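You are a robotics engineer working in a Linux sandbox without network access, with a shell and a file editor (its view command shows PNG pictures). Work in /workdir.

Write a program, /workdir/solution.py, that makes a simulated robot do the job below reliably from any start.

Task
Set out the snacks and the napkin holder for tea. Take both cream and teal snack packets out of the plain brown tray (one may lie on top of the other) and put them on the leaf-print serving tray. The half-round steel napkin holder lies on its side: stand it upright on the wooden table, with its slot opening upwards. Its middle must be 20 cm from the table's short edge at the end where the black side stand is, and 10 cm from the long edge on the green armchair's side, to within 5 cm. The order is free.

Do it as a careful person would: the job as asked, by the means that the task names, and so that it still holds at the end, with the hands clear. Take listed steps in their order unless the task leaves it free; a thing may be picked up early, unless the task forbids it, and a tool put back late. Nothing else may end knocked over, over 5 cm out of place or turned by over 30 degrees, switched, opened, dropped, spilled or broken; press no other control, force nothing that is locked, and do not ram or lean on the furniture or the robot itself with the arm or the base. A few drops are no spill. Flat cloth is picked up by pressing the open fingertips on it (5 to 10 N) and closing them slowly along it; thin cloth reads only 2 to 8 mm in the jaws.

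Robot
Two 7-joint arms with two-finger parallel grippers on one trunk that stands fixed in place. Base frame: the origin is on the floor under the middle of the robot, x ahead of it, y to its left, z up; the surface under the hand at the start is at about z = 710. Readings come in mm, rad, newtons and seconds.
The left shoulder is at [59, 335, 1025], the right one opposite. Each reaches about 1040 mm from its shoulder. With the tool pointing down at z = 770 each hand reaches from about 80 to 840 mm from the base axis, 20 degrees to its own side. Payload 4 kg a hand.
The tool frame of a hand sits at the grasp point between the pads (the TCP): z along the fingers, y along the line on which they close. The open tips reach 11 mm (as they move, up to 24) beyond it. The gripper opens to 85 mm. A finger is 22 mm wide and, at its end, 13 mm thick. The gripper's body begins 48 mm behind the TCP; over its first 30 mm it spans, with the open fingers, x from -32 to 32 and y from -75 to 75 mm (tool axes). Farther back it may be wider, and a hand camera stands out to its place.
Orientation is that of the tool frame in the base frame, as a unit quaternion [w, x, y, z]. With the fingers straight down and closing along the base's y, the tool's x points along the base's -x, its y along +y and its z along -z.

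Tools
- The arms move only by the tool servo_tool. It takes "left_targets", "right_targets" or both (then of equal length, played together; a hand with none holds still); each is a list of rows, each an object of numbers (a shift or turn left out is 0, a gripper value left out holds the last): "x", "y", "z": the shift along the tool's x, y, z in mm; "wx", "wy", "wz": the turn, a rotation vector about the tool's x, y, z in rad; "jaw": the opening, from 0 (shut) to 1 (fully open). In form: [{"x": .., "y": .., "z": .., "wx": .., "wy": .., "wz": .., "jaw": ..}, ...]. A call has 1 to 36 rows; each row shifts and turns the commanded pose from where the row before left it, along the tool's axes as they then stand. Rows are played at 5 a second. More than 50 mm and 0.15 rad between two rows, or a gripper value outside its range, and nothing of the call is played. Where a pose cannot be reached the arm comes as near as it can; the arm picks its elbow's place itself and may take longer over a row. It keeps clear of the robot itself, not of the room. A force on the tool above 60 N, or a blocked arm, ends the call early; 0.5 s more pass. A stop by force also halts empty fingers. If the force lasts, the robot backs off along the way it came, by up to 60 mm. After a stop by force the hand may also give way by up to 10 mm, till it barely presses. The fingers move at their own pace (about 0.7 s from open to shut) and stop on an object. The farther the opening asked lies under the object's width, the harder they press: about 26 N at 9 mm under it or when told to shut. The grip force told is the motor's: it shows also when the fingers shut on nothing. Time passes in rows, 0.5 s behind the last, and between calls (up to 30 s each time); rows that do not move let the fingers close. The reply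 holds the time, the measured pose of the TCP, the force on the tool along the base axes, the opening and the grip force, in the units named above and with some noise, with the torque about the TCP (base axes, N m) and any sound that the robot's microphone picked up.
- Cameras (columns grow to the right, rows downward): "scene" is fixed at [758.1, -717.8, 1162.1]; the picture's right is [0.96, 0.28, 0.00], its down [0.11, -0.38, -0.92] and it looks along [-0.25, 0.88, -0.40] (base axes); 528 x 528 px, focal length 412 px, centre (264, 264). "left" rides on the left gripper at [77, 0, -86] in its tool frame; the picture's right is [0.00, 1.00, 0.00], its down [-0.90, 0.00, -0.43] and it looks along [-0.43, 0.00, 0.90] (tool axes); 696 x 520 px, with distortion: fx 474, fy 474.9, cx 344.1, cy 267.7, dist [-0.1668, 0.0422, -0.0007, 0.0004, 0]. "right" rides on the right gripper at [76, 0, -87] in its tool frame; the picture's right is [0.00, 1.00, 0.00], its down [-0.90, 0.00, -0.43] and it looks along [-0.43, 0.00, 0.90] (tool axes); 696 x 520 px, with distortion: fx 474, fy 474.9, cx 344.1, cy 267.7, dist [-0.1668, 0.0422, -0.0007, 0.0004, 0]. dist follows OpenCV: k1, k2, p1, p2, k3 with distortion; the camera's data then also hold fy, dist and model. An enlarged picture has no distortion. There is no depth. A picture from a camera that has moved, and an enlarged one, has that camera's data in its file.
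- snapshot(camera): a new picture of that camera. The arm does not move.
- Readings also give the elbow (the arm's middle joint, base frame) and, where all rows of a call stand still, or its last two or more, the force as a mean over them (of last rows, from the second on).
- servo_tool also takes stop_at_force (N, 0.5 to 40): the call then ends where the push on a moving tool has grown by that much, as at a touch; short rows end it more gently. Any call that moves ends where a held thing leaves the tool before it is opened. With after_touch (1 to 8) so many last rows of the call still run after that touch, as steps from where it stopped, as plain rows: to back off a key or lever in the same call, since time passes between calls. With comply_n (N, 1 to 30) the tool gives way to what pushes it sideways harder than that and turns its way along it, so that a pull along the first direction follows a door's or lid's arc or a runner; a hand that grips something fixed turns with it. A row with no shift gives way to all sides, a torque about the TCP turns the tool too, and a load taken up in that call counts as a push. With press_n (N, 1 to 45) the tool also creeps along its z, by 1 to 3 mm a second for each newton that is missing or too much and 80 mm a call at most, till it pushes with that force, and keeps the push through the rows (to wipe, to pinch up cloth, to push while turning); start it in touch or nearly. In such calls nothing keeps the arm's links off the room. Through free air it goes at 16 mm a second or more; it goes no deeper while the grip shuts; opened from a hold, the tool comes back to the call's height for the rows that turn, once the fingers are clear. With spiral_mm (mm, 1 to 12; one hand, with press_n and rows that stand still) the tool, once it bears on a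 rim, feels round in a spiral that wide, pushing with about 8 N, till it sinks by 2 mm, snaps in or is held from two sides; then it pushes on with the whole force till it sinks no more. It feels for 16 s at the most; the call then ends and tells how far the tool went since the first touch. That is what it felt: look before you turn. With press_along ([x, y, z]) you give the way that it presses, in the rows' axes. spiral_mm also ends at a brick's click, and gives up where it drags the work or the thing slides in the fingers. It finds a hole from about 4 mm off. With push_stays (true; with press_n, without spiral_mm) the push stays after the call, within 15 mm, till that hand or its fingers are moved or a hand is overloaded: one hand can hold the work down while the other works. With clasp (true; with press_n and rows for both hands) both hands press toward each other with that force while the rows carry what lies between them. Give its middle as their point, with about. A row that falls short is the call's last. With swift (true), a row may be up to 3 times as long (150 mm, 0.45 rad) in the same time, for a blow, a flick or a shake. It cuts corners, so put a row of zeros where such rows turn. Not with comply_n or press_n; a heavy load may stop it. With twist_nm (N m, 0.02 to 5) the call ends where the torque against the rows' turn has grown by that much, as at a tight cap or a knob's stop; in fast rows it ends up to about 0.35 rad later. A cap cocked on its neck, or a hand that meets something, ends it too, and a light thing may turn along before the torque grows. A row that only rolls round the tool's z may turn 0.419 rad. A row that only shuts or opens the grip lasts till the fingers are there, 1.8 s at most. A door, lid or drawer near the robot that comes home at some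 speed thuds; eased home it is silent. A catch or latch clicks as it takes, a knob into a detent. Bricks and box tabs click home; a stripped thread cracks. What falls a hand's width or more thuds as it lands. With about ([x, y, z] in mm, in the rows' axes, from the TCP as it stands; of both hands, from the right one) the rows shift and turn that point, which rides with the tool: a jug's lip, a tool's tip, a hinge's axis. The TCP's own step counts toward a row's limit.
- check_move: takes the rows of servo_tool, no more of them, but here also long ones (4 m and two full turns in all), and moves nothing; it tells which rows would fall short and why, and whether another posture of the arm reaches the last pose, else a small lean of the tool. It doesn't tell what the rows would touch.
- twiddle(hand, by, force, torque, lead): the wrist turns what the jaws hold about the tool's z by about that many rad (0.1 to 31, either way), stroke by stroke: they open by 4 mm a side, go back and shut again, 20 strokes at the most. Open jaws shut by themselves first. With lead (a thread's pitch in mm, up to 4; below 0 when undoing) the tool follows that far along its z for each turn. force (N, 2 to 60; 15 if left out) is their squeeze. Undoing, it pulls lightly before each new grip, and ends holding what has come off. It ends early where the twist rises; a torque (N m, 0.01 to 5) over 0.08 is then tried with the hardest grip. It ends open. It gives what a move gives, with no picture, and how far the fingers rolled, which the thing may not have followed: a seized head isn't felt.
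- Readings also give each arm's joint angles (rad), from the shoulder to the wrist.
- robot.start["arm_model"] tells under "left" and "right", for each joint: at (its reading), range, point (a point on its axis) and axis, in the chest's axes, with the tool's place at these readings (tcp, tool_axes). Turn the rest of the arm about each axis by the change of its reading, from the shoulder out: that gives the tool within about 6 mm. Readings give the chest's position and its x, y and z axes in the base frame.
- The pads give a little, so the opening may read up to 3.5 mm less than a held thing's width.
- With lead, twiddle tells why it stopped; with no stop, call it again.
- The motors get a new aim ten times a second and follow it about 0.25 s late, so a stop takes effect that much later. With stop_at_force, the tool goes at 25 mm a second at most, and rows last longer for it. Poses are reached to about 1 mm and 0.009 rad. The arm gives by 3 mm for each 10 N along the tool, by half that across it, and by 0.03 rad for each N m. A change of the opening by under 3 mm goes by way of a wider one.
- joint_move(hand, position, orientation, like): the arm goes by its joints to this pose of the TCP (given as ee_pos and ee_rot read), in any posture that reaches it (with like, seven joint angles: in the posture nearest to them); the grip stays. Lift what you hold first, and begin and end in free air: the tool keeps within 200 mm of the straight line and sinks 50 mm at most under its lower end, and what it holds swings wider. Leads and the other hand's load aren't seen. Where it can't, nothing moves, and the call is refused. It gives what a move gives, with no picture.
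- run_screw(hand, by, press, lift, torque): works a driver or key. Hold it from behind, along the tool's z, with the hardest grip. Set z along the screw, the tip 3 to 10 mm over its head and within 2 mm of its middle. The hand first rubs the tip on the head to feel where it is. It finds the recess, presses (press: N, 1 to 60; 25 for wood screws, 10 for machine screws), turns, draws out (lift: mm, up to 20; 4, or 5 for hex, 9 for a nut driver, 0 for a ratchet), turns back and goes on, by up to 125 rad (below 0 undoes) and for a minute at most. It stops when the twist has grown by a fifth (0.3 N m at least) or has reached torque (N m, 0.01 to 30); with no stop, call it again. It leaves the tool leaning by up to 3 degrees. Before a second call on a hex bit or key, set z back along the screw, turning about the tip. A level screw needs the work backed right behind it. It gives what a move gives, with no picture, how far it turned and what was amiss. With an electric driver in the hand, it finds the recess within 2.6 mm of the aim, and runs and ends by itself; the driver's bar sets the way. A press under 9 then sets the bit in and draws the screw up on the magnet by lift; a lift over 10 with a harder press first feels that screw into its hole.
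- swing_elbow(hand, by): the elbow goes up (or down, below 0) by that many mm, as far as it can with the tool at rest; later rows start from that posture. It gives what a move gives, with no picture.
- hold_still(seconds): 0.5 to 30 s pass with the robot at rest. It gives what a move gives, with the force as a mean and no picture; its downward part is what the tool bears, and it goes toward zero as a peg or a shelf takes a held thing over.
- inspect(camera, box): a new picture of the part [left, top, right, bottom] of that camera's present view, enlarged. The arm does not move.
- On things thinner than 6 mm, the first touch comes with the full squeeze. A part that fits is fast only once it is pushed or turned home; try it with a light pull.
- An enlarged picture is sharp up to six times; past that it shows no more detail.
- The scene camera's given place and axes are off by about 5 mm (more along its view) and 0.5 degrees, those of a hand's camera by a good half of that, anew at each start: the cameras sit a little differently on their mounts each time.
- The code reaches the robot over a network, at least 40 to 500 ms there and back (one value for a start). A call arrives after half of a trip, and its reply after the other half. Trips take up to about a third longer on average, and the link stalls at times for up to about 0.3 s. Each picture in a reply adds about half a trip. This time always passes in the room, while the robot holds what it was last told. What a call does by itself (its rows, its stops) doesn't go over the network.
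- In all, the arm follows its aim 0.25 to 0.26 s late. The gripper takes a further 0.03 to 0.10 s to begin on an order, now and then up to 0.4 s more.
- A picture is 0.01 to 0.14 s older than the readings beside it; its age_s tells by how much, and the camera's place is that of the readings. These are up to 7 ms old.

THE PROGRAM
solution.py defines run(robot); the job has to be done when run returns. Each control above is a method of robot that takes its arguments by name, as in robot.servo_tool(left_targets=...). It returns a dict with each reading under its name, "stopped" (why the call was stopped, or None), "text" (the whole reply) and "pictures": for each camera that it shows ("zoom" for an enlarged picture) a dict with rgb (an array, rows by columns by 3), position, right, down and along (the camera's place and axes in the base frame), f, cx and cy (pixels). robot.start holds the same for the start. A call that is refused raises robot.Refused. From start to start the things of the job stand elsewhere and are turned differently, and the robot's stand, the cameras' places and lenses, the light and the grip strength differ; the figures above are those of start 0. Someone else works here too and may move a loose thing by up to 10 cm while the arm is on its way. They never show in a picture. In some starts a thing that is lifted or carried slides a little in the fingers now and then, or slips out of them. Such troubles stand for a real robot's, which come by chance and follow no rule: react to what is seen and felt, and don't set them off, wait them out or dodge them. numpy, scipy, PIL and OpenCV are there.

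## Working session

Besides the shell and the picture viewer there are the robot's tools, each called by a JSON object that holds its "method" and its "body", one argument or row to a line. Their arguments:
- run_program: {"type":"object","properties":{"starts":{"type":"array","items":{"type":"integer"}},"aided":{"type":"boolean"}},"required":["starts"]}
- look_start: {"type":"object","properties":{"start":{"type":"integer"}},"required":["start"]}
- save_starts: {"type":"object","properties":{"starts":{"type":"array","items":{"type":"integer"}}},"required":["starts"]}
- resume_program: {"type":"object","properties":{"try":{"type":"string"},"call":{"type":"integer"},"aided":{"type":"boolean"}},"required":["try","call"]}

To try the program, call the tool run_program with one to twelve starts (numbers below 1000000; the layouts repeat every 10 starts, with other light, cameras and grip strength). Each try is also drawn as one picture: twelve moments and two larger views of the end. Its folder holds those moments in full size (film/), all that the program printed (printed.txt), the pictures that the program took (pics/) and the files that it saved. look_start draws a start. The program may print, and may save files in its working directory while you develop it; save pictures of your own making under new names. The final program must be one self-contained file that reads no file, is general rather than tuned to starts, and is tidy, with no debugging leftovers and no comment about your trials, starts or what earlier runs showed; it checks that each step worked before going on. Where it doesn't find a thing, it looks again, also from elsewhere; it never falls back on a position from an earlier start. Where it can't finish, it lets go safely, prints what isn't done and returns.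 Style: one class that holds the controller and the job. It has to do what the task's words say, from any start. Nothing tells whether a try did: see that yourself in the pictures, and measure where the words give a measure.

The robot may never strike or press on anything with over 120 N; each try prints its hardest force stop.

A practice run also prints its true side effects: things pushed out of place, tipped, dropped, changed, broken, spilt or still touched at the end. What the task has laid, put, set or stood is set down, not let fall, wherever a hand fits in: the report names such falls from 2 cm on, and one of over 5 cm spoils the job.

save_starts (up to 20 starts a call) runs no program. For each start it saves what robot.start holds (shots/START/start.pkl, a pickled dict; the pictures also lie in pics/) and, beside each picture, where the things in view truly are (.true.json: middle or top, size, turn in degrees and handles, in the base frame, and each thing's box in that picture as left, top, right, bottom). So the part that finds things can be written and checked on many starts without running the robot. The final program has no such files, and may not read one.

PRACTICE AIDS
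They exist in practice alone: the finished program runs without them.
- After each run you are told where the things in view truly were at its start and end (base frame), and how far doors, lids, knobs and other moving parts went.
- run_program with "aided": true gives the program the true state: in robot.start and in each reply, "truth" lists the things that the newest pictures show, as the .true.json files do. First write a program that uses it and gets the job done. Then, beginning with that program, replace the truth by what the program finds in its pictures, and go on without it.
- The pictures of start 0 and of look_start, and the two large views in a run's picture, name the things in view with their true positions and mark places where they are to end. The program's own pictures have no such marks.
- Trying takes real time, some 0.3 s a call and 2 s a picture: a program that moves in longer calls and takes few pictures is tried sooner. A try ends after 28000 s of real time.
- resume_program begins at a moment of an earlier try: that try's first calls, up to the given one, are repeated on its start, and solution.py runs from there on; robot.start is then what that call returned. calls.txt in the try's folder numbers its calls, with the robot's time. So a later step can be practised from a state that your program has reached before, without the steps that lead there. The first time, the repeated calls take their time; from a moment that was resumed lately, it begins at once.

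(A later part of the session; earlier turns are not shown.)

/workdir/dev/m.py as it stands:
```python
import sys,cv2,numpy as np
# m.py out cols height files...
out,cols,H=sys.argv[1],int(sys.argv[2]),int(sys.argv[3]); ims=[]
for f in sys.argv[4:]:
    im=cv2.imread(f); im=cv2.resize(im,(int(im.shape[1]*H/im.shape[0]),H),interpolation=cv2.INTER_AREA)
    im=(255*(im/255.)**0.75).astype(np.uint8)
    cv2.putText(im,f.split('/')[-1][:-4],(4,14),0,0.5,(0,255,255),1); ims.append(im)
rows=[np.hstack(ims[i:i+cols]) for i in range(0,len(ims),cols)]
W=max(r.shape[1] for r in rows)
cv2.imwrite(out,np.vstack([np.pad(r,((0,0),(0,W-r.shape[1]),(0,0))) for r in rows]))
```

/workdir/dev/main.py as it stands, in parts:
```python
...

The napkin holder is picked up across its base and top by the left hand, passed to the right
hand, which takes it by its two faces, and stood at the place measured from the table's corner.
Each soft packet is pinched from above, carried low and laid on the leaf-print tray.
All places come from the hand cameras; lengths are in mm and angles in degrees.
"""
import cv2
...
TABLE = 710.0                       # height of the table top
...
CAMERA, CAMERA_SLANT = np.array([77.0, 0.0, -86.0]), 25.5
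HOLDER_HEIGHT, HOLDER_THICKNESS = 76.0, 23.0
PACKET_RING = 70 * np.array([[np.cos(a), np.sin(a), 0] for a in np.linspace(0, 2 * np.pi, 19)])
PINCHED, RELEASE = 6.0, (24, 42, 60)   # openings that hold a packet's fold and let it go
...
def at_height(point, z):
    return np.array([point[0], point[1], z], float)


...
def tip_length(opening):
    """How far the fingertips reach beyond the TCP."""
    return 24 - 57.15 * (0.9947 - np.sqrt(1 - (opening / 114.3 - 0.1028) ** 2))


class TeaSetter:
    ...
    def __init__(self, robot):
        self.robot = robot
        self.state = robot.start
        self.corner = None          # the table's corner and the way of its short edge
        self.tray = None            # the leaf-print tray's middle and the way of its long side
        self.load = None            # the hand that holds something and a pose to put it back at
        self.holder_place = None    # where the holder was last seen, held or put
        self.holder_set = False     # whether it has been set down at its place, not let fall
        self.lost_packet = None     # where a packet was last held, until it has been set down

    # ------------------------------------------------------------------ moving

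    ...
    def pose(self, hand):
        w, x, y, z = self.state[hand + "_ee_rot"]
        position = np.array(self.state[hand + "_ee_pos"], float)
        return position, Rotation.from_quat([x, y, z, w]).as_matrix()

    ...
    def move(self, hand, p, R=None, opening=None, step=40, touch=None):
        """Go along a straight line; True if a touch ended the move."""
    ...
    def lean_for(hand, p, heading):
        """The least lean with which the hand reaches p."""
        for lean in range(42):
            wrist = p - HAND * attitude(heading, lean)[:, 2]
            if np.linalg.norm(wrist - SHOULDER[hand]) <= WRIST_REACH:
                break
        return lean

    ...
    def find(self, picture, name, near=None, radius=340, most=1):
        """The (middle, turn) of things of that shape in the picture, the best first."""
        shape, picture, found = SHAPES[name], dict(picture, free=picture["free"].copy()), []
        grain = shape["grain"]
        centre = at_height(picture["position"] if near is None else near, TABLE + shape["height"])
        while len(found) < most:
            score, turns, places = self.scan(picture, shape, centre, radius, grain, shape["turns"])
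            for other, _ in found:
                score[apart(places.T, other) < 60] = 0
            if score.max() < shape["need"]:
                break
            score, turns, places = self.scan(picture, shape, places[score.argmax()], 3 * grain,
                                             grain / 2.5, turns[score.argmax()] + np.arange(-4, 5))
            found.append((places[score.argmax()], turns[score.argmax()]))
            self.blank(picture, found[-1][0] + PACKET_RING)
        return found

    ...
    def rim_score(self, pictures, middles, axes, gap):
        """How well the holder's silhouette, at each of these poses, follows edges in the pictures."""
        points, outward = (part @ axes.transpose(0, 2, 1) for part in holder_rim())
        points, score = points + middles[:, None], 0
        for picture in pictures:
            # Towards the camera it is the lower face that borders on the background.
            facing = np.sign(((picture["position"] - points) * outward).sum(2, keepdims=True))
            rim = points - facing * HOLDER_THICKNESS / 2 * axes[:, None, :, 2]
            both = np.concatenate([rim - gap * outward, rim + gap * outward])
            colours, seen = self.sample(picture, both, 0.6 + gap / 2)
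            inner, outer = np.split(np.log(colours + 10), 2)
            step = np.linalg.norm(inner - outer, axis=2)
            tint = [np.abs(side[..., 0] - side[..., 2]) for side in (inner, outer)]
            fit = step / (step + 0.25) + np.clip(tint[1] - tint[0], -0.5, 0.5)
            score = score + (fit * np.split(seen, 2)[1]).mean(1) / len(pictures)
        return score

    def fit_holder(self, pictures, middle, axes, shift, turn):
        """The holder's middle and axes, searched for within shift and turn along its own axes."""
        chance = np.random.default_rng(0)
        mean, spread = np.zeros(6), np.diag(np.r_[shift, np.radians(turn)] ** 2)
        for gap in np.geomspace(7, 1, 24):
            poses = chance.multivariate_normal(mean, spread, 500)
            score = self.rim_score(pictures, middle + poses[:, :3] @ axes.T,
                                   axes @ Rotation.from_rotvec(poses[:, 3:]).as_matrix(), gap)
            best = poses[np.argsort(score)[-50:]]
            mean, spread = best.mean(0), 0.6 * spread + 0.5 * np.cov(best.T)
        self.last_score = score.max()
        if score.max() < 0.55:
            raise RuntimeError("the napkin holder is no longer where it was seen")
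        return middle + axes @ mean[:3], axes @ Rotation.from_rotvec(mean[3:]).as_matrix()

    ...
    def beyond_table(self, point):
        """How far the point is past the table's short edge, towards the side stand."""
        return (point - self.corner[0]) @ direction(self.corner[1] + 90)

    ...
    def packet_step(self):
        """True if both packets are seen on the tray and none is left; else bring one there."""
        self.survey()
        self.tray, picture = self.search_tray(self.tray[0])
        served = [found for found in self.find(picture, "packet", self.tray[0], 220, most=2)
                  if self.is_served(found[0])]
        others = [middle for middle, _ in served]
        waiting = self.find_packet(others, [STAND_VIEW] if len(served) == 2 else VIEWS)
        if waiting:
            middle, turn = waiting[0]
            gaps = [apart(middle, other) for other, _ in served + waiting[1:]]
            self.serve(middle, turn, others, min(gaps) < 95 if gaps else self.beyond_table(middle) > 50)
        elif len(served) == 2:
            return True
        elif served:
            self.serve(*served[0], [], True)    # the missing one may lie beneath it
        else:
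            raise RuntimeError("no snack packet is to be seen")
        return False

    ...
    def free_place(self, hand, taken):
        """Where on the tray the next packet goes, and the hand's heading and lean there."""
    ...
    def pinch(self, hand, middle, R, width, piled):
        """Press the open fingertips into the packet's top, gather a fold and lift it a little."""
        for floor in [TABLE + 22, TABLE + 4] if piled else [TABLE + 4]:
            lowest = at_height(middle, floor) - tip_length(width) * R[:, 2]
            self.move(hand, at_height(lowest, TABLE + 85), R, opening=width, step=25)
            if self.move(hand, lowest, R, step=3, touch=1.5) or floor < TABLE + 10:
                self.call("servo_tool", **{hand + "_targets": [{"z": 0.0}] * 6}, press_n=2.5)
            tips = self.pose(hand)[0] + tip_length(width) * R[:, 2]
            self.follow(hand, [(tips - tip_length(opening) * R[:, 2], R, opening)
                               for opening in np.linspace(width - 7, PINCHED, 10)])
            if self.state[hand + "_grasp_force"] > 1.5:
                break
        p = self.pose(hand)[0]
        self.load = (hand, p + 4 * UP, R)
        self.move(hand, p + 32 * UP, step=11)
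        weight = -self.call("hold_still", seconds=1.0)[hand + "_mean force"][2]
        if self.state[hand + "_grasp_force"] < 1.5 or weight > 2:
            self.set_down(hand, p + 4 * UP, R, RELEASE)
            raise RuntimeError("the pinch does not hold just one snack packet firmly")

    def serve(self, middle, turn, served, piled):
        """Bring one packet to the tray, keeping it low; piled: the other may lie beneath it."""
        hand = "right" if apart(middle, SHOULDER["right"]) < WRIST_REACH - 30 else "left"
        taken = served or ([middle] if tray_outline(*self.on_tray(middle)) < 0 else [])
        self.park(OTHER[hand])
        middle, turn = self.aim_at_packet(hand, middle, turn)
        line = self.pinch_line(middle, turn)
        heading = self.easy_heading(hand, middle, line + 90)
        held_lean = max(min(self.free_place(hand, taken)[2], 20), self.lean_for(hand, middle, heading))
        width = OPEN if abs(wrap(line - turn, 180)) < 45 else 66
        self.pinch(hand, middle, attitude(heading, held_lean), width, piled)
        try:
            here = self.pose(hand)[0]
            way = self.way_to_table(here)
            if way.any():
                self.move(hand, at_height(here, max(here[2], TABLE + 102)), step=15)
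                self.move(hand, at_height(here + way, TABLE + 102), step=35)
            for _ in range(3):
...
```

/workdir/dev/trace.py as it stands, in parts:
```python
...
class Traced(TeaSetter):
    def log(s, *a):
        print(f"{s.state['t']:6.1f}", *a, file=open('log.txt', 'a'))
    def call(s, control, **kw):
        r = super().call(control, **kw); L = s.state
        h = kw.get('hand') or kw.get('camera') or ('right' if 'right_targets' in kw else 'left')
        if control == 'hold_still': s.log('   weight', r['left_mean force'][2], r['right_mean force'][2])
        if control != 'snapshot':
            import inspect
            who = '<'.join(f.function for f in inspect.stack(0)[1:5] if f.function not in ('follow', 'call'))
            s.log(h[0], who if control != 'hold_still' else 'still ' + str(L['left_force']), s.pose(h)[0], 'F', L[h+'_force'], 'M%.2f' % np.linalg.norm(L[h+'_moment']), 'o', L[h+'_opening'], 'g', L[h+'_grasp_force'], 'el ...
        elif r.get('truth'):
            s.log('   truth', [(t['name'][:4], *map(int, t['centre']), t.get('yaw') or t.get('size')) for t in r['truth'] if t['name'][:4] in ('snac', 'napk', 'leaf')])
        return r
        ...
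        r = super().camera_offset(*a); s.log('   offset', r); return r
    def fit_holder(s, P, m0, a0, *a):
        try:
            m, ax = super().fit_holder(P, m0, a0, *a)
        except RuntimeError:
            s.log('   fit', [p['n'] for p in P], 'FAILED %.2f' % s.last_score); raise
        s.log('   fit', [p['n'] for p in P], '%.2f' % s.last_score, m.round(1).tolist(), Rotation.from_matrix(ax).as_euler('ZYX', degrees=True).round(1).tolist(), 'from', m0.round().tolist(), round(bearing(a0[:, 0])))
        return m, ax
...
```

```bash
cd /workdir/runs; grep "find\|truth" 022_start221/log.txt | cut -c1-200 | tail -8; grep -h "weight" 02[012]_*/log.txt | awk '{a=$3;b=$4; if (a<b) print a, b; else print b, a}' | python -c "
import sys,numpy as np
d=np.loadtxt(sys.stdin); print(len(d), np.histogram(-d[:,0],np.arange(0,1.3,.1))[0], d[:,1].mean(), d[:,1].std())"; cd ../dev; ls ../runs/022_start221/*.png | tail -3; python m.py v.png 3 400 $(ls ../runs/022_start221/x*.png | tail -3)
```

```text
 141.4    find 14 packet [0.91, 0.94, 0.12] [([606.0, -18.0, 735.0], -3.0)]
 144.1    truth [('snac', 599, -15, 737, None), ('snac', 613, -9, 720, None), ('napk', 571, 304, 725, 39.0), ('leaf', 326, -312, 718, -80.0)]
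 144.1    find 15 packet [0.88, 0.91, 0.11] [([606.0, -18.0, 735.0], -3.0)]
 179.2    truth [('snac', 332, -357, 742, None), ('snac', 339, -363, 721, None), ('napk', 571, 304, 725, 39.0), ('leaf', 326, -312, 718, -80.0)]
 179.2    find 16 tray [0.87, 0.96] [([320.0, -309.0, 725.0], 100.0)]
 179.2    find 16 packet [0.45, 0.45, 0.38, 0.27] [([338.0, -387.0, 735.0], 308.0), ([310.0, -275.0, 735.0], 288.0)]
 179.2    truth [('snac', 332, -357, 742, None), ('snac', 339, -363, 721, None), ('napk', 571, 304, 725, 39.0), ('leaf', 326, -312, 718, -80.0)]
 179.2    find 17 packet [0.12] []
156 [ 1  4 13 17 35 36 27  9  5  3  2  0] 0.0075641025641025655 0.11967033667791224
../runs/022_start221/x15.png
../runs/022_start221/x16.png
../runs/022_start221/x17.png
```

View /workdir/dev/v.png

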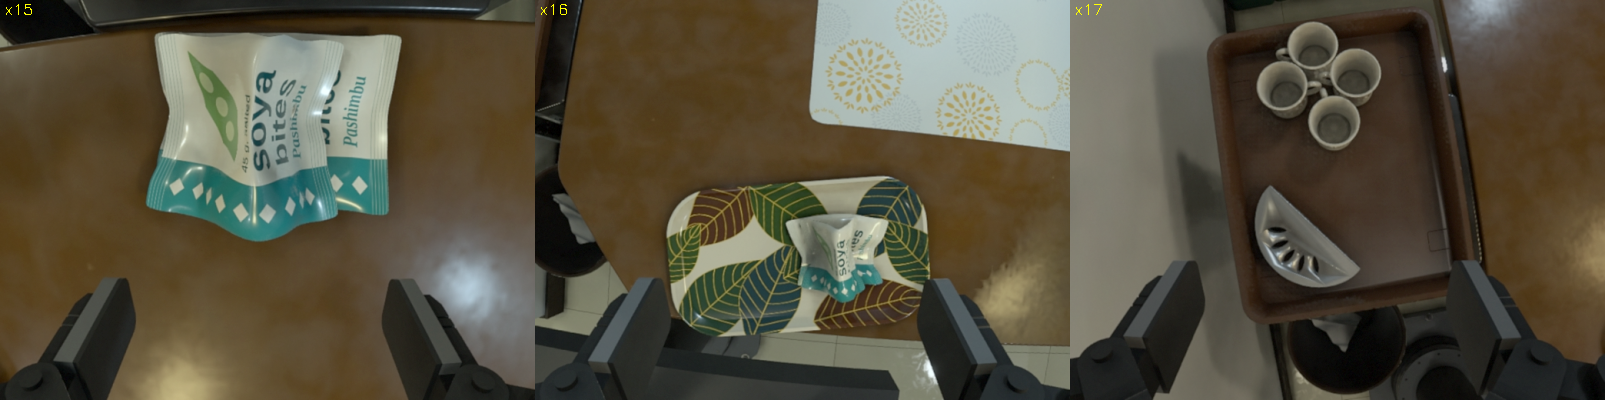

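```bash
cd /workdir/dev; grep "find" ../runs/021_start208/log.txt | sed -n '8,22p' | cut -c1-120; R=../runs/021_start208; R2=../runs/020_start186;  R3=../runs/021_start210; python m.py v.png 3 330 $R/x08.png $R/x16.png $(ls $R/x*.png | tail -9 | head -1) $R2/x16.png $(ls $R3/x*.png | tail -9 | head -1) $(ls ../runs/020_start191/x*.png | tail -2 | head -1)
```

```text
  40.8    find 6 packet [1.06, 1.07, 0.14] [([609.0, 227.0, 735.0], -1.0)]
  75.0    find 7 tray [1.19, 1.38] [([391.0, -156.0, 725.0], 89.0)]
  75.0    find 7 packet [0.17] []
  82.7 l travel<look<find_packet<packet_step [ 579.   82. 1089.] F [0.6, 0.2, 0.2] M0.04 o 84.6 g 0.1 el [ 186.  280. 14
  82.7    find 8 packet [1.03, 1.03, 0.18] [([611.0, 222.0, 735.0], 1.0)]
  89.7    find 9 packet [1.16, 1.2, 0.16] [([610.0, 228.0, 735.0], 1.0)]
  92.1    find 10 packet [1.11, 1.15, 0.11] [([609.0, 230.0, 735.0], 0.0)]
 130.2    find 11 tray [1.22, 1.36] [([394.0, -168.0, 725.0], 89.0)]
 135.0    find 12 tray [0.9, 1.03] [([394.0, -168.0, 725.0], 89.0)]
 153.3    find 13 tray [1.15, 1.31] [([392.0, -156.0, 725.0], 89.0)]
 153.3    find 13 packet [0.56, 0.57, 0.17] [([373.0, -212.0, 735.0], 350.0)]
 153.3    find 14 packet [0.17] []
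 158.4 r travel<look<find_packet<packet_step [ 532.  -37. 1089.] F [1.2, 0.1, -0.4] M0.05 o 85.0 g 0.1 el [ 163. -275. 1
 158.4    find 15 packet [0.19] []
 161.5 r travel<look<find_packet<packet_step [ 387. -303. 1089.] F [0.5, -0.4, -0.1] M0.02 o 85.0 g 0.1 el [ -54. -346. 
```

View /workdir/dev/v.png

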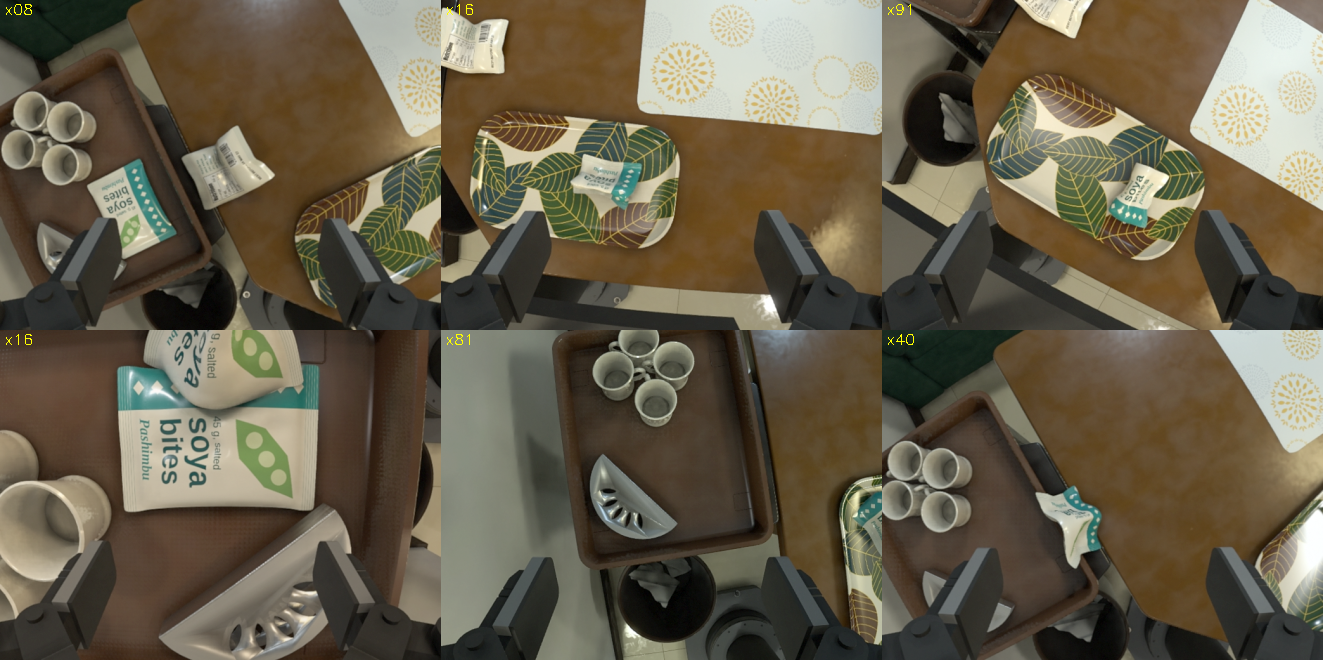

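```bash
cd /workdir/dev; python - <<'E'
s=open('main.py').read()
def rep(a,b,n=1):
    global s
    assert s.count(a)==n,(a,s.count(a))
    s=s.replace(a,b)
rep('''The napkin holder is picked up across its base and top by the left hand, passed to the right
hand, which takes it by its two faces, and stood at the place measured from the table's corner.
Each soft packet is pinched from above, carried low and laid on the leaf-print tray.
All places come from the hand cameras; lengths are in mm and angles in degrees.
''','''Each soft packet is pinched from above, carried low and laid on the leaf-print tray. Then one
hand picks the napkin holder up across its base and top; the other takes it over by its two
faces and stands it at the place measured from the table's corner. Each step begins with a fresh
look and is repeated until its result is seen, so what has slipped or been moved is taken up anew.
All places come from the hand cameras; lengths are in mm and angles in degrees.
''')
rep('''                                             grain / 2.5, turns[score.argmax()] + np.arange(-4, 5))
''','''                                             grain / 2.5, turns[score.argmax()] + np.arange(-4, 5))
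            if score.max() < shape["need"]:
                break
''')
rep('''        self.last_score = score.max()
''','')
rep('''        self.lost_packet = None     # where a packet was last held, until it has been set down
''','''        self.lost_packet = None     # where a packet was last held, until it has been set down
        self.peeks = 2              # how often a served packet may yet be lifted to look beneath
''')
rep('''            self.serve(middle, turn, others, min(gaps) < 95 if gaps else self.beyond_table(middle) > 50)
        elif len(served) == 2:
            return True
        elif served:
            self.serve(*served[0], [], True)    # the missing one may lie beneath it
        else:
            raise RuntimeError("no snack packet is to be seen")
''','''            piled = min(gaps) < 95 if gaps else self.beyond_table(middle) > 50
            self.serve(middle, turn, others, piled)
        elif len(served) == 2:
            return True
        elif served and self.peeks:
            self.peeks -= 1
            self.serve(*served[0], [], piled=True)
        else:
            raise RuntimeError("a snack packet is nowhere to be seen")
''')
rep('''        """Press the open fingertips into the packet's top, gather a fold and lift it a little."""
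        for floor in [TABLE + 22, TABLE + 4] if piled else [TABLE + 4]:
            lowest = at_height(middle, floor) - tip_length(width) * R[:, 2]
            self.move(hand, at_height(lowest, TABLE + 85), R, opening=width, step=25)
            if self.move(hand, lowest, R, step=3, touch=1.5) or floor < TABLE + 10:
''','''        """Press the open fingertips into the packet's top, gather a fold and lift it a little."""
        for shallow in (True, False) if piled else (False,):
            floor = TABLE + 4 + shallow * PACKET_THICKNESS
            lowest = at_height(middle, floor) - tip_length(width) * R[:, 2]
            self.move(hand, at_height(lowest, TABLE + 85), R, opening=width, step=25)
            self.move(hand, lowest, R, step=3, touch=1.5)
            if not shallow or self.pose(hand)[0][2] > lowest[2] + 4:
''')
rep('''HOLDER_HEIGHT, HOLDER_THICKNESS = 76.0, 23.0
''','''HOLDER_HEIGHT, HOLDER_THICKNESS, PACKET_THICKNESS = 76.0, 23.0, 18.0
''')
rep('''        held_lean = max(min(self.free_place(hand, taken)[2], 20), self.lean_for(hand, middle, heading))
''','''        held_lean = max(self.lean_for(hand, middle, heading),
                        min(self.free_place(hand, taken)[2], 20))
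''')
rep('''"""How well the holder's silhouette, at each of these poses, follows edges in the pictures."""''',
    '''"""How well the holder's silhouette, at each of these poses, follows the pictures' edges."""''')
open('main.py','w').write(s)
s=open('trace.py').read()
rep('''    def fit_holder(s, P''','''    def rim_score(s, *a):
        r = super().rim_score(*a); s.last_score = r.max(); return r
    def fit_holder(s, P''')
rep("t.get('yaw') or t.get('size'))","t.get('yaw'))")
open('trace.py','w').write(s)
E
awk 'length>100{print FILENAME": "FNR": "length}' main.py; python -m pyflakes main.py 2>&1 | head; cat main.py trace.py > ../solution.py; python -c "import ast;ast.parse(open('../solution.py').read())"
```

```text
python3.13: No module named pyflakes
```

{"method": "run_program", "body": {
  "starts": [1000,1001,1002,1003,1004,1005,1006,1007,1008,1009,1010,1011]
}}

```text
start 1000: the program ran to its end; ended at 231 s after 92 calls; force stops 0; side effects: none; picture: runs/023_start1000/film.png
truly, at the start (base frame, mm): snack packet middle [661.0, 178.0, 742.0], turned 89.0 degrees; serving tray top [436.0, -147.0, 713.0], turned -179.0 degrees; snack packet middle [661.0, 177.0, 723.0], turned 90.0 degrees; napkin holder middle [621.0, 304.0, 725.0], turned 39.0 degrees; leaf-print serving tray middle [436.0, -147.0, 718.0], turned -179.0 degrees; placemat middle [707.0, -525.0, 710.0]; brown tray middle [722.0, 230.0, 731.0], turned -90.0 degrees; tea cup middle [776.0, 232.0, 743.0], turned 10.0 degrees
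truly, at the end (base frame, mm): snack packet middle [371.0, -141.0, 725.0]; serving tray top [436.0, -147.0, 713.0], turned -179.0 degrees; snack packet middle [513.0, -140.0, 725.0]; napkin holder middle [879.0, -151.0, 748.0], turned -168.0 degrees; brown tray middle [722.0, 230.0, 731.0], turned -90.0 degrees; tea cup middle [776.0, 232.0, 743.0], turned 10.0 degrees; tea cup middle [820.0, 277.0, 743.0], turned -92.0 degrees; tea cup middle [824.0, 205.0, 743.0], turned 80.0 degrees; tea cup middle [866.0, 251.0, 743.0], turned 87.0 degrees
Done: both packets are on the tray and the napkin holder stands at its place.

start 1001: the program ran to its end; ended at 264 s after 106 calls; force stops 0; side effects: none; picture: runs/023_start1001/film.png
truly, at the start (base frame, mm): snack packet middle [611.0, 178.0, 742.0], turned 89.0 degrees; serving tray top [326.0, -312.0, 713.0], turned -80.0 degrees; snack packet middle [611.0, 177.0, 723.0], turned 90.0 degrees; napkin holder middle [571.0, 304.0, 725.0], turned 39.0 degrees; leaf-print serving tray middle [326.0, -312.0, 718.0], turned -80.0 degrees; placemat middle [658.0, -525.0, 710.0]; brown tray middle [672.0, 231.0, 731.0], turned -90.0 degrees; tea cup middle [726.0, 233.0, 743.0], turned 10.0 degrees; tea cup middle [770.0, 278.0, 743.0], turned -92.0 degrees; tea cup middle [774.0, 205.0, 743.0], turned 80.0 degrees
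truly, at the end (base frame, mm): snack packet middle [321.0, -376.0, 724.0]; serving tray top [326.0, -312.0, 713.0], turned -80.0 degrees; snack packet middle [321.0, -242.0, 726.0]; napkin holder middle [835.0, -153.0, 748.0], turned -167.0 degrees; tea cup middle [726.0, 233.0, 743.0], turned 10.0 degrees; brown tray middle [672.0, 230.0, 731.0], turned -90.0 degrees; tea cup middle [770.0, 278.0, 743.0], turned -92.0 degrees; tea cup middle [774.0, 205.0, 743.0], turned 80.0 degrees; tea cup middle [815.0, 251.0, 743.0], turned 87.0 degrees
Trying again: the napkin holder is no longer where it was seen
Done: both packets are on the tray and the napkin holder stands at its place.

start 1002: the program ran to its end; ended at 244 s after 108 calls; force stops 0; side effects: none; picture: runs/023_start1002/film.png
truly, at the start (base frame, mm): snack packet middle [611.0, 228.0, 742.0], turned 89.0 degrees; serving tray top [380.0, -209.0, 713.0], turned 82.0 degrees; snack packet middle [611.0, 227.0, 723.0], turned 90.0 degrees; napkin holder middle [571.0, 354.0, 725.0], turned 39.0 degrees; brown tray middle [672.0, 281.0, 731.0], turned -90.0 degrees; tea cup middle [726.0, 283.0, 743.0], turned 10.0 degrees; leaf-print serving tray middle [380.0, -209.0, 718.0], turned 82.0 degrees; tea cup middle [774.0, 255.0, 743.0], turned 80.0 degrees; tea cup middle [770.0, 328.0, 743.0], turned -92.0 degrees; tea cup middle [815.0, 301.0, 743.0], turned 87.0 degrees
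truly, at the end (base frame, mm): snack packet middle [374.0, -264.0, 725.0]; serving tray top [380.0, -209.0, 713.0], turned 82.0 degrees; snack packet middle [379.0, -126.0, 725.0]; napkin holder middle [831.0, -99.0, 748.0], turned -163.0 degrees; tea cup middle [726.0, 283.0, 743.0], turned 10.0 degrees; brown tray middle [672.0, 281.0, 731.0], turned -90.0 degrees; tea cup middle [774.0, 255.0, 743.0], turned 80.0 degrees; tea cup middle [770.0, 328.0, 743.0], turned -92.0 degrees; tea cup middle [815.0, 301.0, 743.0], turned 87.0 degrees
Trying again: stopped in row 8 (left hand): the held thing left the tool
Done: both packets are on the tray and the napkin holder stands at its place.

start 1003: the program ran to its end; ended at 248 s after 92 calls; force stops 0; side effects: none; picture: runs/023_start1003/film.png
truly, at the start (base frame, mm): snack packet middle [661.0, 178.0, 742.0], turned 89.0 degrees; serving tray top [544.0, -134.0, 713.0], turned -177.0 degrees; snack packet middle [661.0, 177.0, 723.0], turned 90.0 degrees; napkin holder middle [621.0, 304.0, 725.0], turned 39.0 degrees; table top [751.0, -720.0, 710.0], turned -90.0 degrees; leaf-print serving tray middle [544.0, -134.0, 718.0], turned -177.0 degrees; brown tray middle [722.0, 230.0, 731.0], turned -90.0 degrees; tea cup middle [776.0, 232.0, 743.0], turned 10.0 degrees
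truly, at the end (base frame, mm): snack packet middle [481.0, -135.0, 726.0]; serving tray top [544.0, -134.0, 713.0], turned -177.0 degrees; snack packet middle [625.0, -128.0, 725.0]; napkin holder middle [889.0, -152.0, 748.0], turned -168.0 degrees; brown tray middle [722.0, 230.0, 731.0], turned -90.0 degrees; tea cup middle [776.0, 232.0, 743.0], turned 10.0 degrees; tea cup middle [820.0, 277.0, 743.0], turned -92.0 degrees; tea cup middle [824.0, 205.0, 743.0], turned 80.0 degrees; leaf-print serving tray middle [544.0, -134.0, 718.0], turned -177.0 degrees; tea cup middle [866.0, 251.0, 743.0], turned 87.0 degrees
Done: both packets are on the tray and the napkin holder stands at its place.

start 1004: the program ran to its end; ended at 298 s after 122 calls; force stops 0; side effects: none; picture: runs/023_start1004/film.png
truly, at the start (base frame, mm): snack packet middle [661.0, 178.0, 742.0], turned 89.0 degrees; serving tray top [399.0, -288.0, 713.0], turned -75.0 degrees; snack packet middle [661.0, 177.0, 723.0], turned 90.0 degrees; napkin holder middle [621.0, 304.0, 725.0], turned 39.0 degrees; leaf-print serving tray middle [399.0, -288.0, 718.0], turned -75.0 degrees; brown tray middle [722.0, 231.0, 731.0], turned -90.0 degrees; tea cup middle [776.0, 233.0, 743.0], turned 10.0 degrees; tea cup middle [824.0, 205.0, 743.0], turned 80.0 degrees; tea cup middle [820.0, 278.0, 743.0], turned -92.0 degrees; tea cup middle [865.0, 251.0, 743.0], turned 87.0 degrees
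truly, at the end (base frame, mm): snack packet middle [407.0, -347.0, 725.0]; serving tray top [399.0, -288.0, 713.0], turned -75.0 degrees; snack packet middle [389.0, -219.0, 723.0]; napkin holder middle [879.0, -146.0, 748.0], turned -167.0 degrees; brown tray middle [722.0, 230.0, 731.0], turned -90.0 degrees; tea cup middle [776.0, 233.0, 743.0], turned 10.0 degrees; tea cup middle [820.0, 278.0, 743.0], turned -92.0 degrees; tea cup middle [824.0, 205.0, 743.0], turned 80.0 degrees; tea cup middle [866.0, 251.0, 743.0], turned 87.0 degrees
Trying again: the pinch does not hold just one snack packet firmly
Trying again: the napkin holder is no longer where it was seen
Done: both packets are on the tray and the napkin holder stands at its place.

start 1005: the program ran to its end; ended at 240 s after 92 calls; force stops 0; side effects: none; picture: runs/023_start1005/film.png
truly, at the start (base frame, mm): snack packet middle [611.0, 178.0, 742.0], turned 89.0 degrees; serving tray top [315.0, -451.0, 713.0], turned -90.0 degrees; snack packet middle [611.0, 177.0, 723.0], turned 90.0 degrees; napkin holder middle [571.0, 304.0, 725.0], turned 39.0 degrees; brown tray middle [672.0, 231.0, 731.0], turned -90.0 degrees; tea cup middle [726.0, 233.0, 743.0], turned 10.0 degrees; tea cup middle [774.0, 205.0, 743.0], turned 80.0 degrees; placemat middle [658.0, -525.0, 710.0]; tea cup middle [770.0, 278.0, 743.0], turned -92.0 degrees; leaf-print serving tray middle [315.0, -451.0, 718.0], turned -90.0 degrees; tea cup middle [815.0, 251.0, 743.0], turned 87.0 degrees
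truly, at the end (base frame, mm): snack packet middle [298.0, -516.0, 725.0]; serving tray top [315.0, -451.0, 713.0], turned -90.0 degrees; snack packet middle [316.0, -387.0, 726.0]; napkin holder middle [836.0, -150.0, 748.0], turned -167.0 degrees; tea cup middle [726.0, 233.0, 743.0], turned 10.0 degrees; brown tray middle [672.0, 230.0, 731.0], turned -90.0 degrees; tea cup middle [770.0, 278.0, 743.0], turned -92.0 degrees; tea cup middle [774.0, 205.0, 743.0], turned 80.0 degrees; tea cup middle [815.0, 251.0, 743.0], turned 87.0 degrees
Done: both packets are on the tray and the napkin holder stands at its place.

start 1006: the program ran to its end; ended at 223 s after 92 calls; force stops 0; side effects: none; picture: runs/023_start1006/film.png
truly, at the start (base frame, mm): snack packet middle [661.0, 228.0, 742.0], turned 89.0 degrees; serving tray top [366.0, -337.0, 713.0], turned -96.0 degrees; snack packet middle [661.0, 227.0, 723.0], turned 90.0 degrees; napkin holder middle [621.0, 354.0, 725.0], turned 39.0 degrees; leaf-print serving tray middle [366.0, -337.0, 718.0], turned -96.0 degrees; brown tray middle [722.0, 280.0, 731.0], turned -90.0 degrees; tea cup middle [776.0, 282.0, 743.0], turned 10.0 degrees; placemat middle [707.0, -475.0, 710.0]; tea cup middle [824.0, 255.0, 743.0], turned 80.0 degrees
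truly, at the end (base frame, mm): snack packet middle [354.0, -389.0, 726.0]; serving tray top [366.0, -337.0, 713.0], turned -96.0 degrees; snack packet middle [354.0, -255.0, 724.0]; napkin holder middle [876.0, -102.0, 748.0], turned -164.0 degrees; brown tray middle [722.0, 280.0, 731.0], turned -90.0 degrees; tea cup middle [776.0, 282.0, 743.0], turned 10.0 degrees; tea cup middle [824.0, 255.0, 743.0], turned 80.0 degrees; tea cup middle [820.0, 327.0, 743.0], turned -92.0 degrees
Done: both packets are on the tray and the napkin holder stands at its place.

start 1007: the program ran to its end; ended at 251 s after 110 calls; force stops 0; side effects: none; picture: runs/023_start1007/film.png
truly, at the start (base frame, mm): snack packet middle [661.0, 178.0, 742.0], turned 89.0 degrees; serving tray top [437.0, -159.0, 713.0], turned 89.0 degrees; snack packet middle [661.0, 177.0, 723.0], turned 90.0 degrees; napkin holder middle [621.0, 304.0, 725.0], turned 39.0 degrees; leaf-print serving tray middle [437.0, -159.0, 718.0], turned 89.0 degrees; brown tray middle [722.0, 230.0, 731.0], turned -90.0 degrees; tea cup middle [776.0, 232.0, 743.0], turned 10.0 degrees; tea cup middle [824.0, 205.0, 743.0], turned 80.0 degrees; tea cup middle [820.0, 277.0, 743.0], turned -92.0 degrees; tea cup middle [866.0, 251.0, 743.0], turned 87.0 degrees
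truly, at the end (base frame, mm): snack packet middle [436.0, -217.0, 726.0]; serving tray top [437.0, -159.0, 713.0], turned 89.0 degrees; snack packet middle [441.0, -81.0, 726.0]; napkin holder middle [882.0, -156.0, 748.0], turned -168.0 degrees; brown tray middle [722.0, 230.0, 731.0], turned -90.0 degrees; tea cup middle [776.0, 232.0, 743.0], turned 10.0 degrees; tea cup middle [820.0, 277.0, 743.0], turned -92.0 degrees; tea cup middle [824.0, 205.0, 743.0], turned 80.0 degrees; tea cup middle [866.0, 251.0, 743.0], turned 87.0 degrees
Trying again: stopped in row 8 (left hand): the held thing left the tool
Done: both packets are on the tray and the napkin holder stands at its place.

start 1008: the program ran to its end; ended at 323 s after 146 calls; force stops 0; side effects: none; picture: runs/023_start1008/film.png
truly, at the start (base frame, mm): snack packet middle [611.0, 228.0, 742.0], turned 89.0 degrees; serving tray top [390.0, -161.0, 713.0], turned 88.0 degrees; snack packet middle [611.0, 227.0, 723.0], turned 90.0 degrees; napkin holder middle [571.0, 354.0, 725.0], turned 39.0 degrees; leaf-print serving tray middle [390.0, -161.0, 718.0], turned 88.0 degrees; brown tray middle [672.0, 280.0, 731.0], turned -90.0 degrees; tea cup middle [726.0, 282.0, 743.0], turned 10.0 degrees; tea cup middle [774.0, 255.0, 743.0], turned 80.0 degrees; tea cup middle [770.0, 327.0, 743.0], turned -92.0 degrees; tea cup middle [816.0, 301.0, 743.0], turned 87.0 degrees
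truly, at the end (base frame, mm): snack packet middle [371.0, -223.0, 726.0]; serving tray top [390.0, -161.0, 713.0], turned 88.0 degrees; snack packet middle [382.0, -96.0, 724.0]; napkin holder middle [829.0, -100.0, 748.0], turned -163.0 degrees; tea cup middle [726.0, 282.0, 743.0], turned 10.0 degrees; brown tray middle [672.0, 280.0, 731.0], turned -90.0 degrees; tea cup middle [774.0, 255.0, 743.0], turned 80.0 degrees; tea cup middle [770.0, 327.0, 743.0], turned -92.0 degrees; tea cup middle [816.0, 301.0, 743.0], turned 87.0 degrees
Trying again: stopped in row 8 (left hand): the held thing left the tool
Trying again: stopped in row 4 (left hand): the held thing left the tool
Trying again: stopped in row 5 (left hand): the held thing left the tool
Done: both packets are on the tray and the napkin holder stands at its place.

start 1009: the program ran to its end; ended at 237 s after 92 calls; force stops 0; side effects: none; picture: runs/023_start1009/film.png
truly, at the start (base frame, mm): snack packet middle [611.0, 228.0, 742.0], turned 89.0 degrees; serving tray top [342.0, -347.0, 713.0], turned -78.0 degrees; snack packet middle [611.0, 227.0, 723.0], turned 90.0 degrees; napkin holder middle [571.0, 354.0, 725.0], turned 39.0 degrees; placemat middle [657.0, -475.0, 710.0]; leaf-print serving tray middle [342.0, -347.0, 718.0], turned -78.0 degrees; brown tray middle [672.0, 280.0, 731.0], turned -90.0 degrees; tea cup middle [726.0, 282.0, 743.0], turned 10.0 degrees; tea cup middle [774.0, 255.0, 743.0], turned 80.0 degrees; tea cup middle [770.0, 327.0, 743.0], turned -92.0 degrees
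truly, at the end (base frame, mm): snack packet middle [344.0, -408.0, 725.0]; serving tray top [342.0, -347.0, 713.0], turned -78.0 degrees; snack packet middle [323.0, -280.0, 726.0]; napkin holder middle [827.0, -102.0, 748.0], turned -163.0 degrees; tea cup middle [726.0, 282.0, 743.0], turned 10.0 degrees; brown tray middle [672.0, 280.0, 731.0], turned -90.0 degrees; tea cup middle [774.0, 255.0, 743.0], turned 80.0 degrees; tea cup middle [770.0, 327.0, 743.0], turned -92.0 degrees; tea cup middle [816.0, 301.0, 743.0], turned 87.0 degrees
Done: both packets are on the tray and the napkin holder stands at its place.

start 1010: the program ran to its end; ended at 218 s after 92 calls; force stops 0; side effects: none; picture: runs/023_start1010/film.png
truly, at the start (base frame, mm): snack packet middle [661.0, 178.0, 742.0], turned 89.0 degrees; serving tray top [436.0, -147.0, 713.0], turned -179.0 degrees; snack packet middle [661.0, 177.0, 723.0], turned 90.0 degrees; napkin holder middle [621.0, 304.0, 725.0], turned 39.0 degrees; leaf-print serving tray middle [436.0, -147.0, 718.0], turned -179.0 degrees; brown tray middle [722.0, 231.0, 731.0], turned -90.0 degrees; tea cup middle [776.0, 233.0, 743.0], turned 10.0 degrees; tea cup middle [820.0, 278.0, 743.0], turned -92.0 degrees; tea cup middle [824.0, 205.0, 743.0], turned 80.0 degrees
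truly, at the end (base frame, mm): snack packet middle [384.0, -140.0, 727.0]; serving tray top [436.0, -147.0, 713.0], turned -179.0 degrees; snack packet middle [527.0, -143.0, 725.0]; napkin holder middle [882.0, -147.0, 748.0], turned -167.0 degrees; brown tray middle [722.0, 231.0, 731.0], turned -90.0 degrees; tea cup middle [776.0, 233.0, 743.0], turned 10.0 degrees; tea cup middle [820.0, 278.0, 743.0], turned -92.0 degrees; tea cup middle [824.0, 205.0, 743.0], turned 80.0 degrees; tea cup middle [866.0, 251.0, 743.0], turned 87.0 degrees
Done: both packets are on the tray and the napkin holder stands at its place.

start 1011: the program ran to its end; ended at 314 s after 131 calls; force stops 0; side effects: none; picture: runs/023_start1011/film.png
truly, at the start (base frame, mm): snack packet middle [611.0, 178.0, 742.0], turned 89.0 degrees; serving tray top [326.0, -312.0, 713.0], turned -80.0 degrees; snack packet middle [611.0, 177.0, 723.0], turned 90.0 degrees; napkin holder middle [571.0, 304.0, 725.0], turned 39.0 degrees; brown tray middle [672.0, 230.0, 731.0], turned -90.0 degrees; tea cup middle [726.0, 232.0, 743.0], turned 10.0 degrees; tea cup middle [770.0, 277.0, 743.0], turned -92.0 degrees; tea cup middle [774.0, 205.0, 743.0], turned 80.0 degrees; tea cup middle [816.0, 251.0, 743.0], turned 87.0 degrees; leaf-print serving tray middle [326.0, -312.0, 718.0], turned -80.0 degrees
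truly, at the end (base frame, mm): snack packet middle [342.0, -365.0, 727.0]; serving tray top [326.0, -312.0, 713.0], turned -80.0 degrees; snack packet middle [305.0, -243.0, 725.0]; napkin holder middle [834.0, -149.0, 748.0], turned -166.0 degrees; tea cup middle [726.0, 232.0, 743.0], turned 10.0 degrees; brown tray middle [672.0, 230.0, 731.0], turned -90.0 degrees; tea cup middle [770.0, 277.0, 743.0], turned -92.0 degrees; tea cup middle [774.0, 205.0, 743.0], turned 80.0 degrees; tea cup middle [816.0, 251.0, 743.0], turned 87.0 degrees
Trying again: stopped in row 6 (left hand): the held thing left the tool
Trying again: stopped in row 9 (left hand): the held thing left the tool
Trying again: the napkin holder is no longer where it was seen
Done: both packets are on the tray and the napkin holder stands at its place.
```

```bash
cd /workdir/dev; cat > ev.py <<'E'
import sys,re,glob
for d in sorted(sum([glob.glob('../runs/'+a) for a in sys.argv[1:]],[])):
    L=open(d+'/log.txt').read().splitlines()
    if not any('LET GO' in l for l in L): continue
    print('==',d[8:])
    cl=lambda l: re.sub(r' M\d\.\d\d| el \[[^]]*\]| F \[[^]]*\]|\(\w+ hand\): the |; the comm.*','',l)[:150]
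    for i,l in enumerate(L):
        if 'LET GO' in l:
            for x in L[max(i-3,0):i]: print('  ',cl(x))
            nx=[x for x in L[i:] if ' find ' in x and '[(' in x and 'tray' not in x][:1]
            print('     ->',cl(nx[0]) if nx else None)
E
python ev.py '023_*'
```

```text
== 023_start1001
    168.3    fit [20, 21] 1.10 [566.4, 303.8, 731.6] [-140.5, 1.2, 3.3] from [574.0, 303.0, 735.0] -142
    172.0 l move<take_lying<pass_over [565. 304. 795.] o 84.7 g 0.1 
    172.0    fit [22] FAILED 0.31
     ->  183.7    find 23 lying [1.07, 1.02] [([596.0, 237.0, 735.0], 197.0)]
== 023_start1002
    163.4 l move<carry<take_lying [568. 352. 795.] o 75.8 g 19.3 
    165.8 l move<carry<pass_over [568. 272. 794.] o 75.4 g 18.7 
    168.8 l move<carry<pass_over [569.  31. 797.] o 59.9 g 0.1 8 held thing left the tool
     ->  176.1    find 21 lying [1.25, 1.23] [([565.0, 52.0, 735.0], 269.0)]
== 023_start1004
    113.5 l move<set_down<pinch [670. 181. 755.] o 4.9 g 0.1 8 force on the tool changed by as much
    115.8 l grip<set_down<pinch [670. 181. 755.] o 59.6 g 0.1 
    117.5 l move<back_off<set_down [669. 183. 822.] o 59.6 g 0.1 
     ->  121.6    find 13 packet [0.71, 0.73, 0.15] [([412.0, -341.0, 735.0], 16.0)]
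    206.9    fit [22, 23] 1.11 [623.9, 302.1, 725.4] [-140.9, 0.8, 0.5] from [621.0, 307.0, 735.0] -141
    210.6 l move<take_lying<pass_over [626. 301. 795.] o 84.6 g 0.1 
    210.6    fit [24] FAILED 0.36
     ->  222.1    find 25 lying [1.29, 1.32] [([629.0, 216.0, 735.0], 219.0)]
== 023_start1007
    161.0 l move<carry<pass_over [620. 221. 794.] o 75.7 g 31.8 
    163.6 l move<carry<pass_over [619. -25. 797.] o 75.7 g 31.5 
    165.6 l move<carry<pass_over [647. -57. 799.] o 60.3 g 0.0 8 held thing left the tool
     ->  176.4    find 21 lying [1.32, 1.38] [([618.0, -37.0, 735.0], 269.0)]
== 023_start1008
    162.8 l move<carry<take_lying [571. 354. 795.] o 76.2 g 40.3 
    165.2 l move<carry<pass_over [570. 273. 795.] o 76.2 g 40.1 
    167.6 l move<carry<pass_over [567.  35. 795.] o 60.2 g 0.0 8 held thing left the tool
     ->  189.8    find 23 lying [0.89, 0.91] [([566.0, 179.0, 735.0], 262.0)]
    215.6 l move<carry<take_lying [564. 177. 803.] o 75.6 g 39.5 
    217.2 l move<carry<pass_over [563. 142. 802.] o 75.3 g 0.2 
    218.5 l move<carry<pass_over [561.  71. 803.] o 60.6 g 0.0 4 held thing left the tool
     ->  225.8    find 27 lying [0.99, 0.93] [([558.0, 177.0, 735.0], 263.0)]
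    243.9 l move<carry<take_lying [555. 179. 802.] o 75.4 g 39.9 
    245.5 l move<carry<pass_over [554. 141. 803.] o 75.4 g 39.4 
    247.8 l move<carry<pass_over [552.  36. 802.] o 60.2 g 0.0 5 held thing left the tool
     ->  255.5    find 31 lying [1.17, 1.06] [([545.0, 58.0, 735.0], 269.0)]
== 023_start1011
    167.9 l move<take_lying<pass_over [571. 304. 731.] o 85.2 g 0.0 
    169.6 l grip<take_lying<pass_over [570. 305. 732.] o 75.4 g 25.2 
    172.3 l move<carry<take_lying [573. 302. 794.] o 60.8 g 0.0 6 held thing left the tool
     ->  183.3    find 21 lying [1.21, 1.21] [([571.0, 306.0, 735.0], 218.0)]
    207.0 l grip<take_lying<pass_over [572. 305. 731.] o 75.5 g 25.4 
    208.9 l move<carry<take_lying [572. 302. 796.] o 75.5 g 25.7 
    211.9 l move<carry<pass_over [574. 222. 794.] o 60.4 g 0.1 9 held thing left the tool
     ->  220.3    find 25 lying [1.21, 1.23] [([568.0, 238.0, 735.0], 262.0)]
    229.3    fit [26, 27] 1.10 [568.8, 233.0, 728.4] [-97.5, 0.5, 4.0] from [568.0, 238.0, 735.0] -98
    232.7 l move<take_lying<pass_over [567. 234. 794.] o 85.4 g 0.1 
    232.7    fit [28] FAILED 0.28
     ->  241.8    find 29 lying [1.26, 1.23] [([620.0, 208.0, 735.0], 264.0)]
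```

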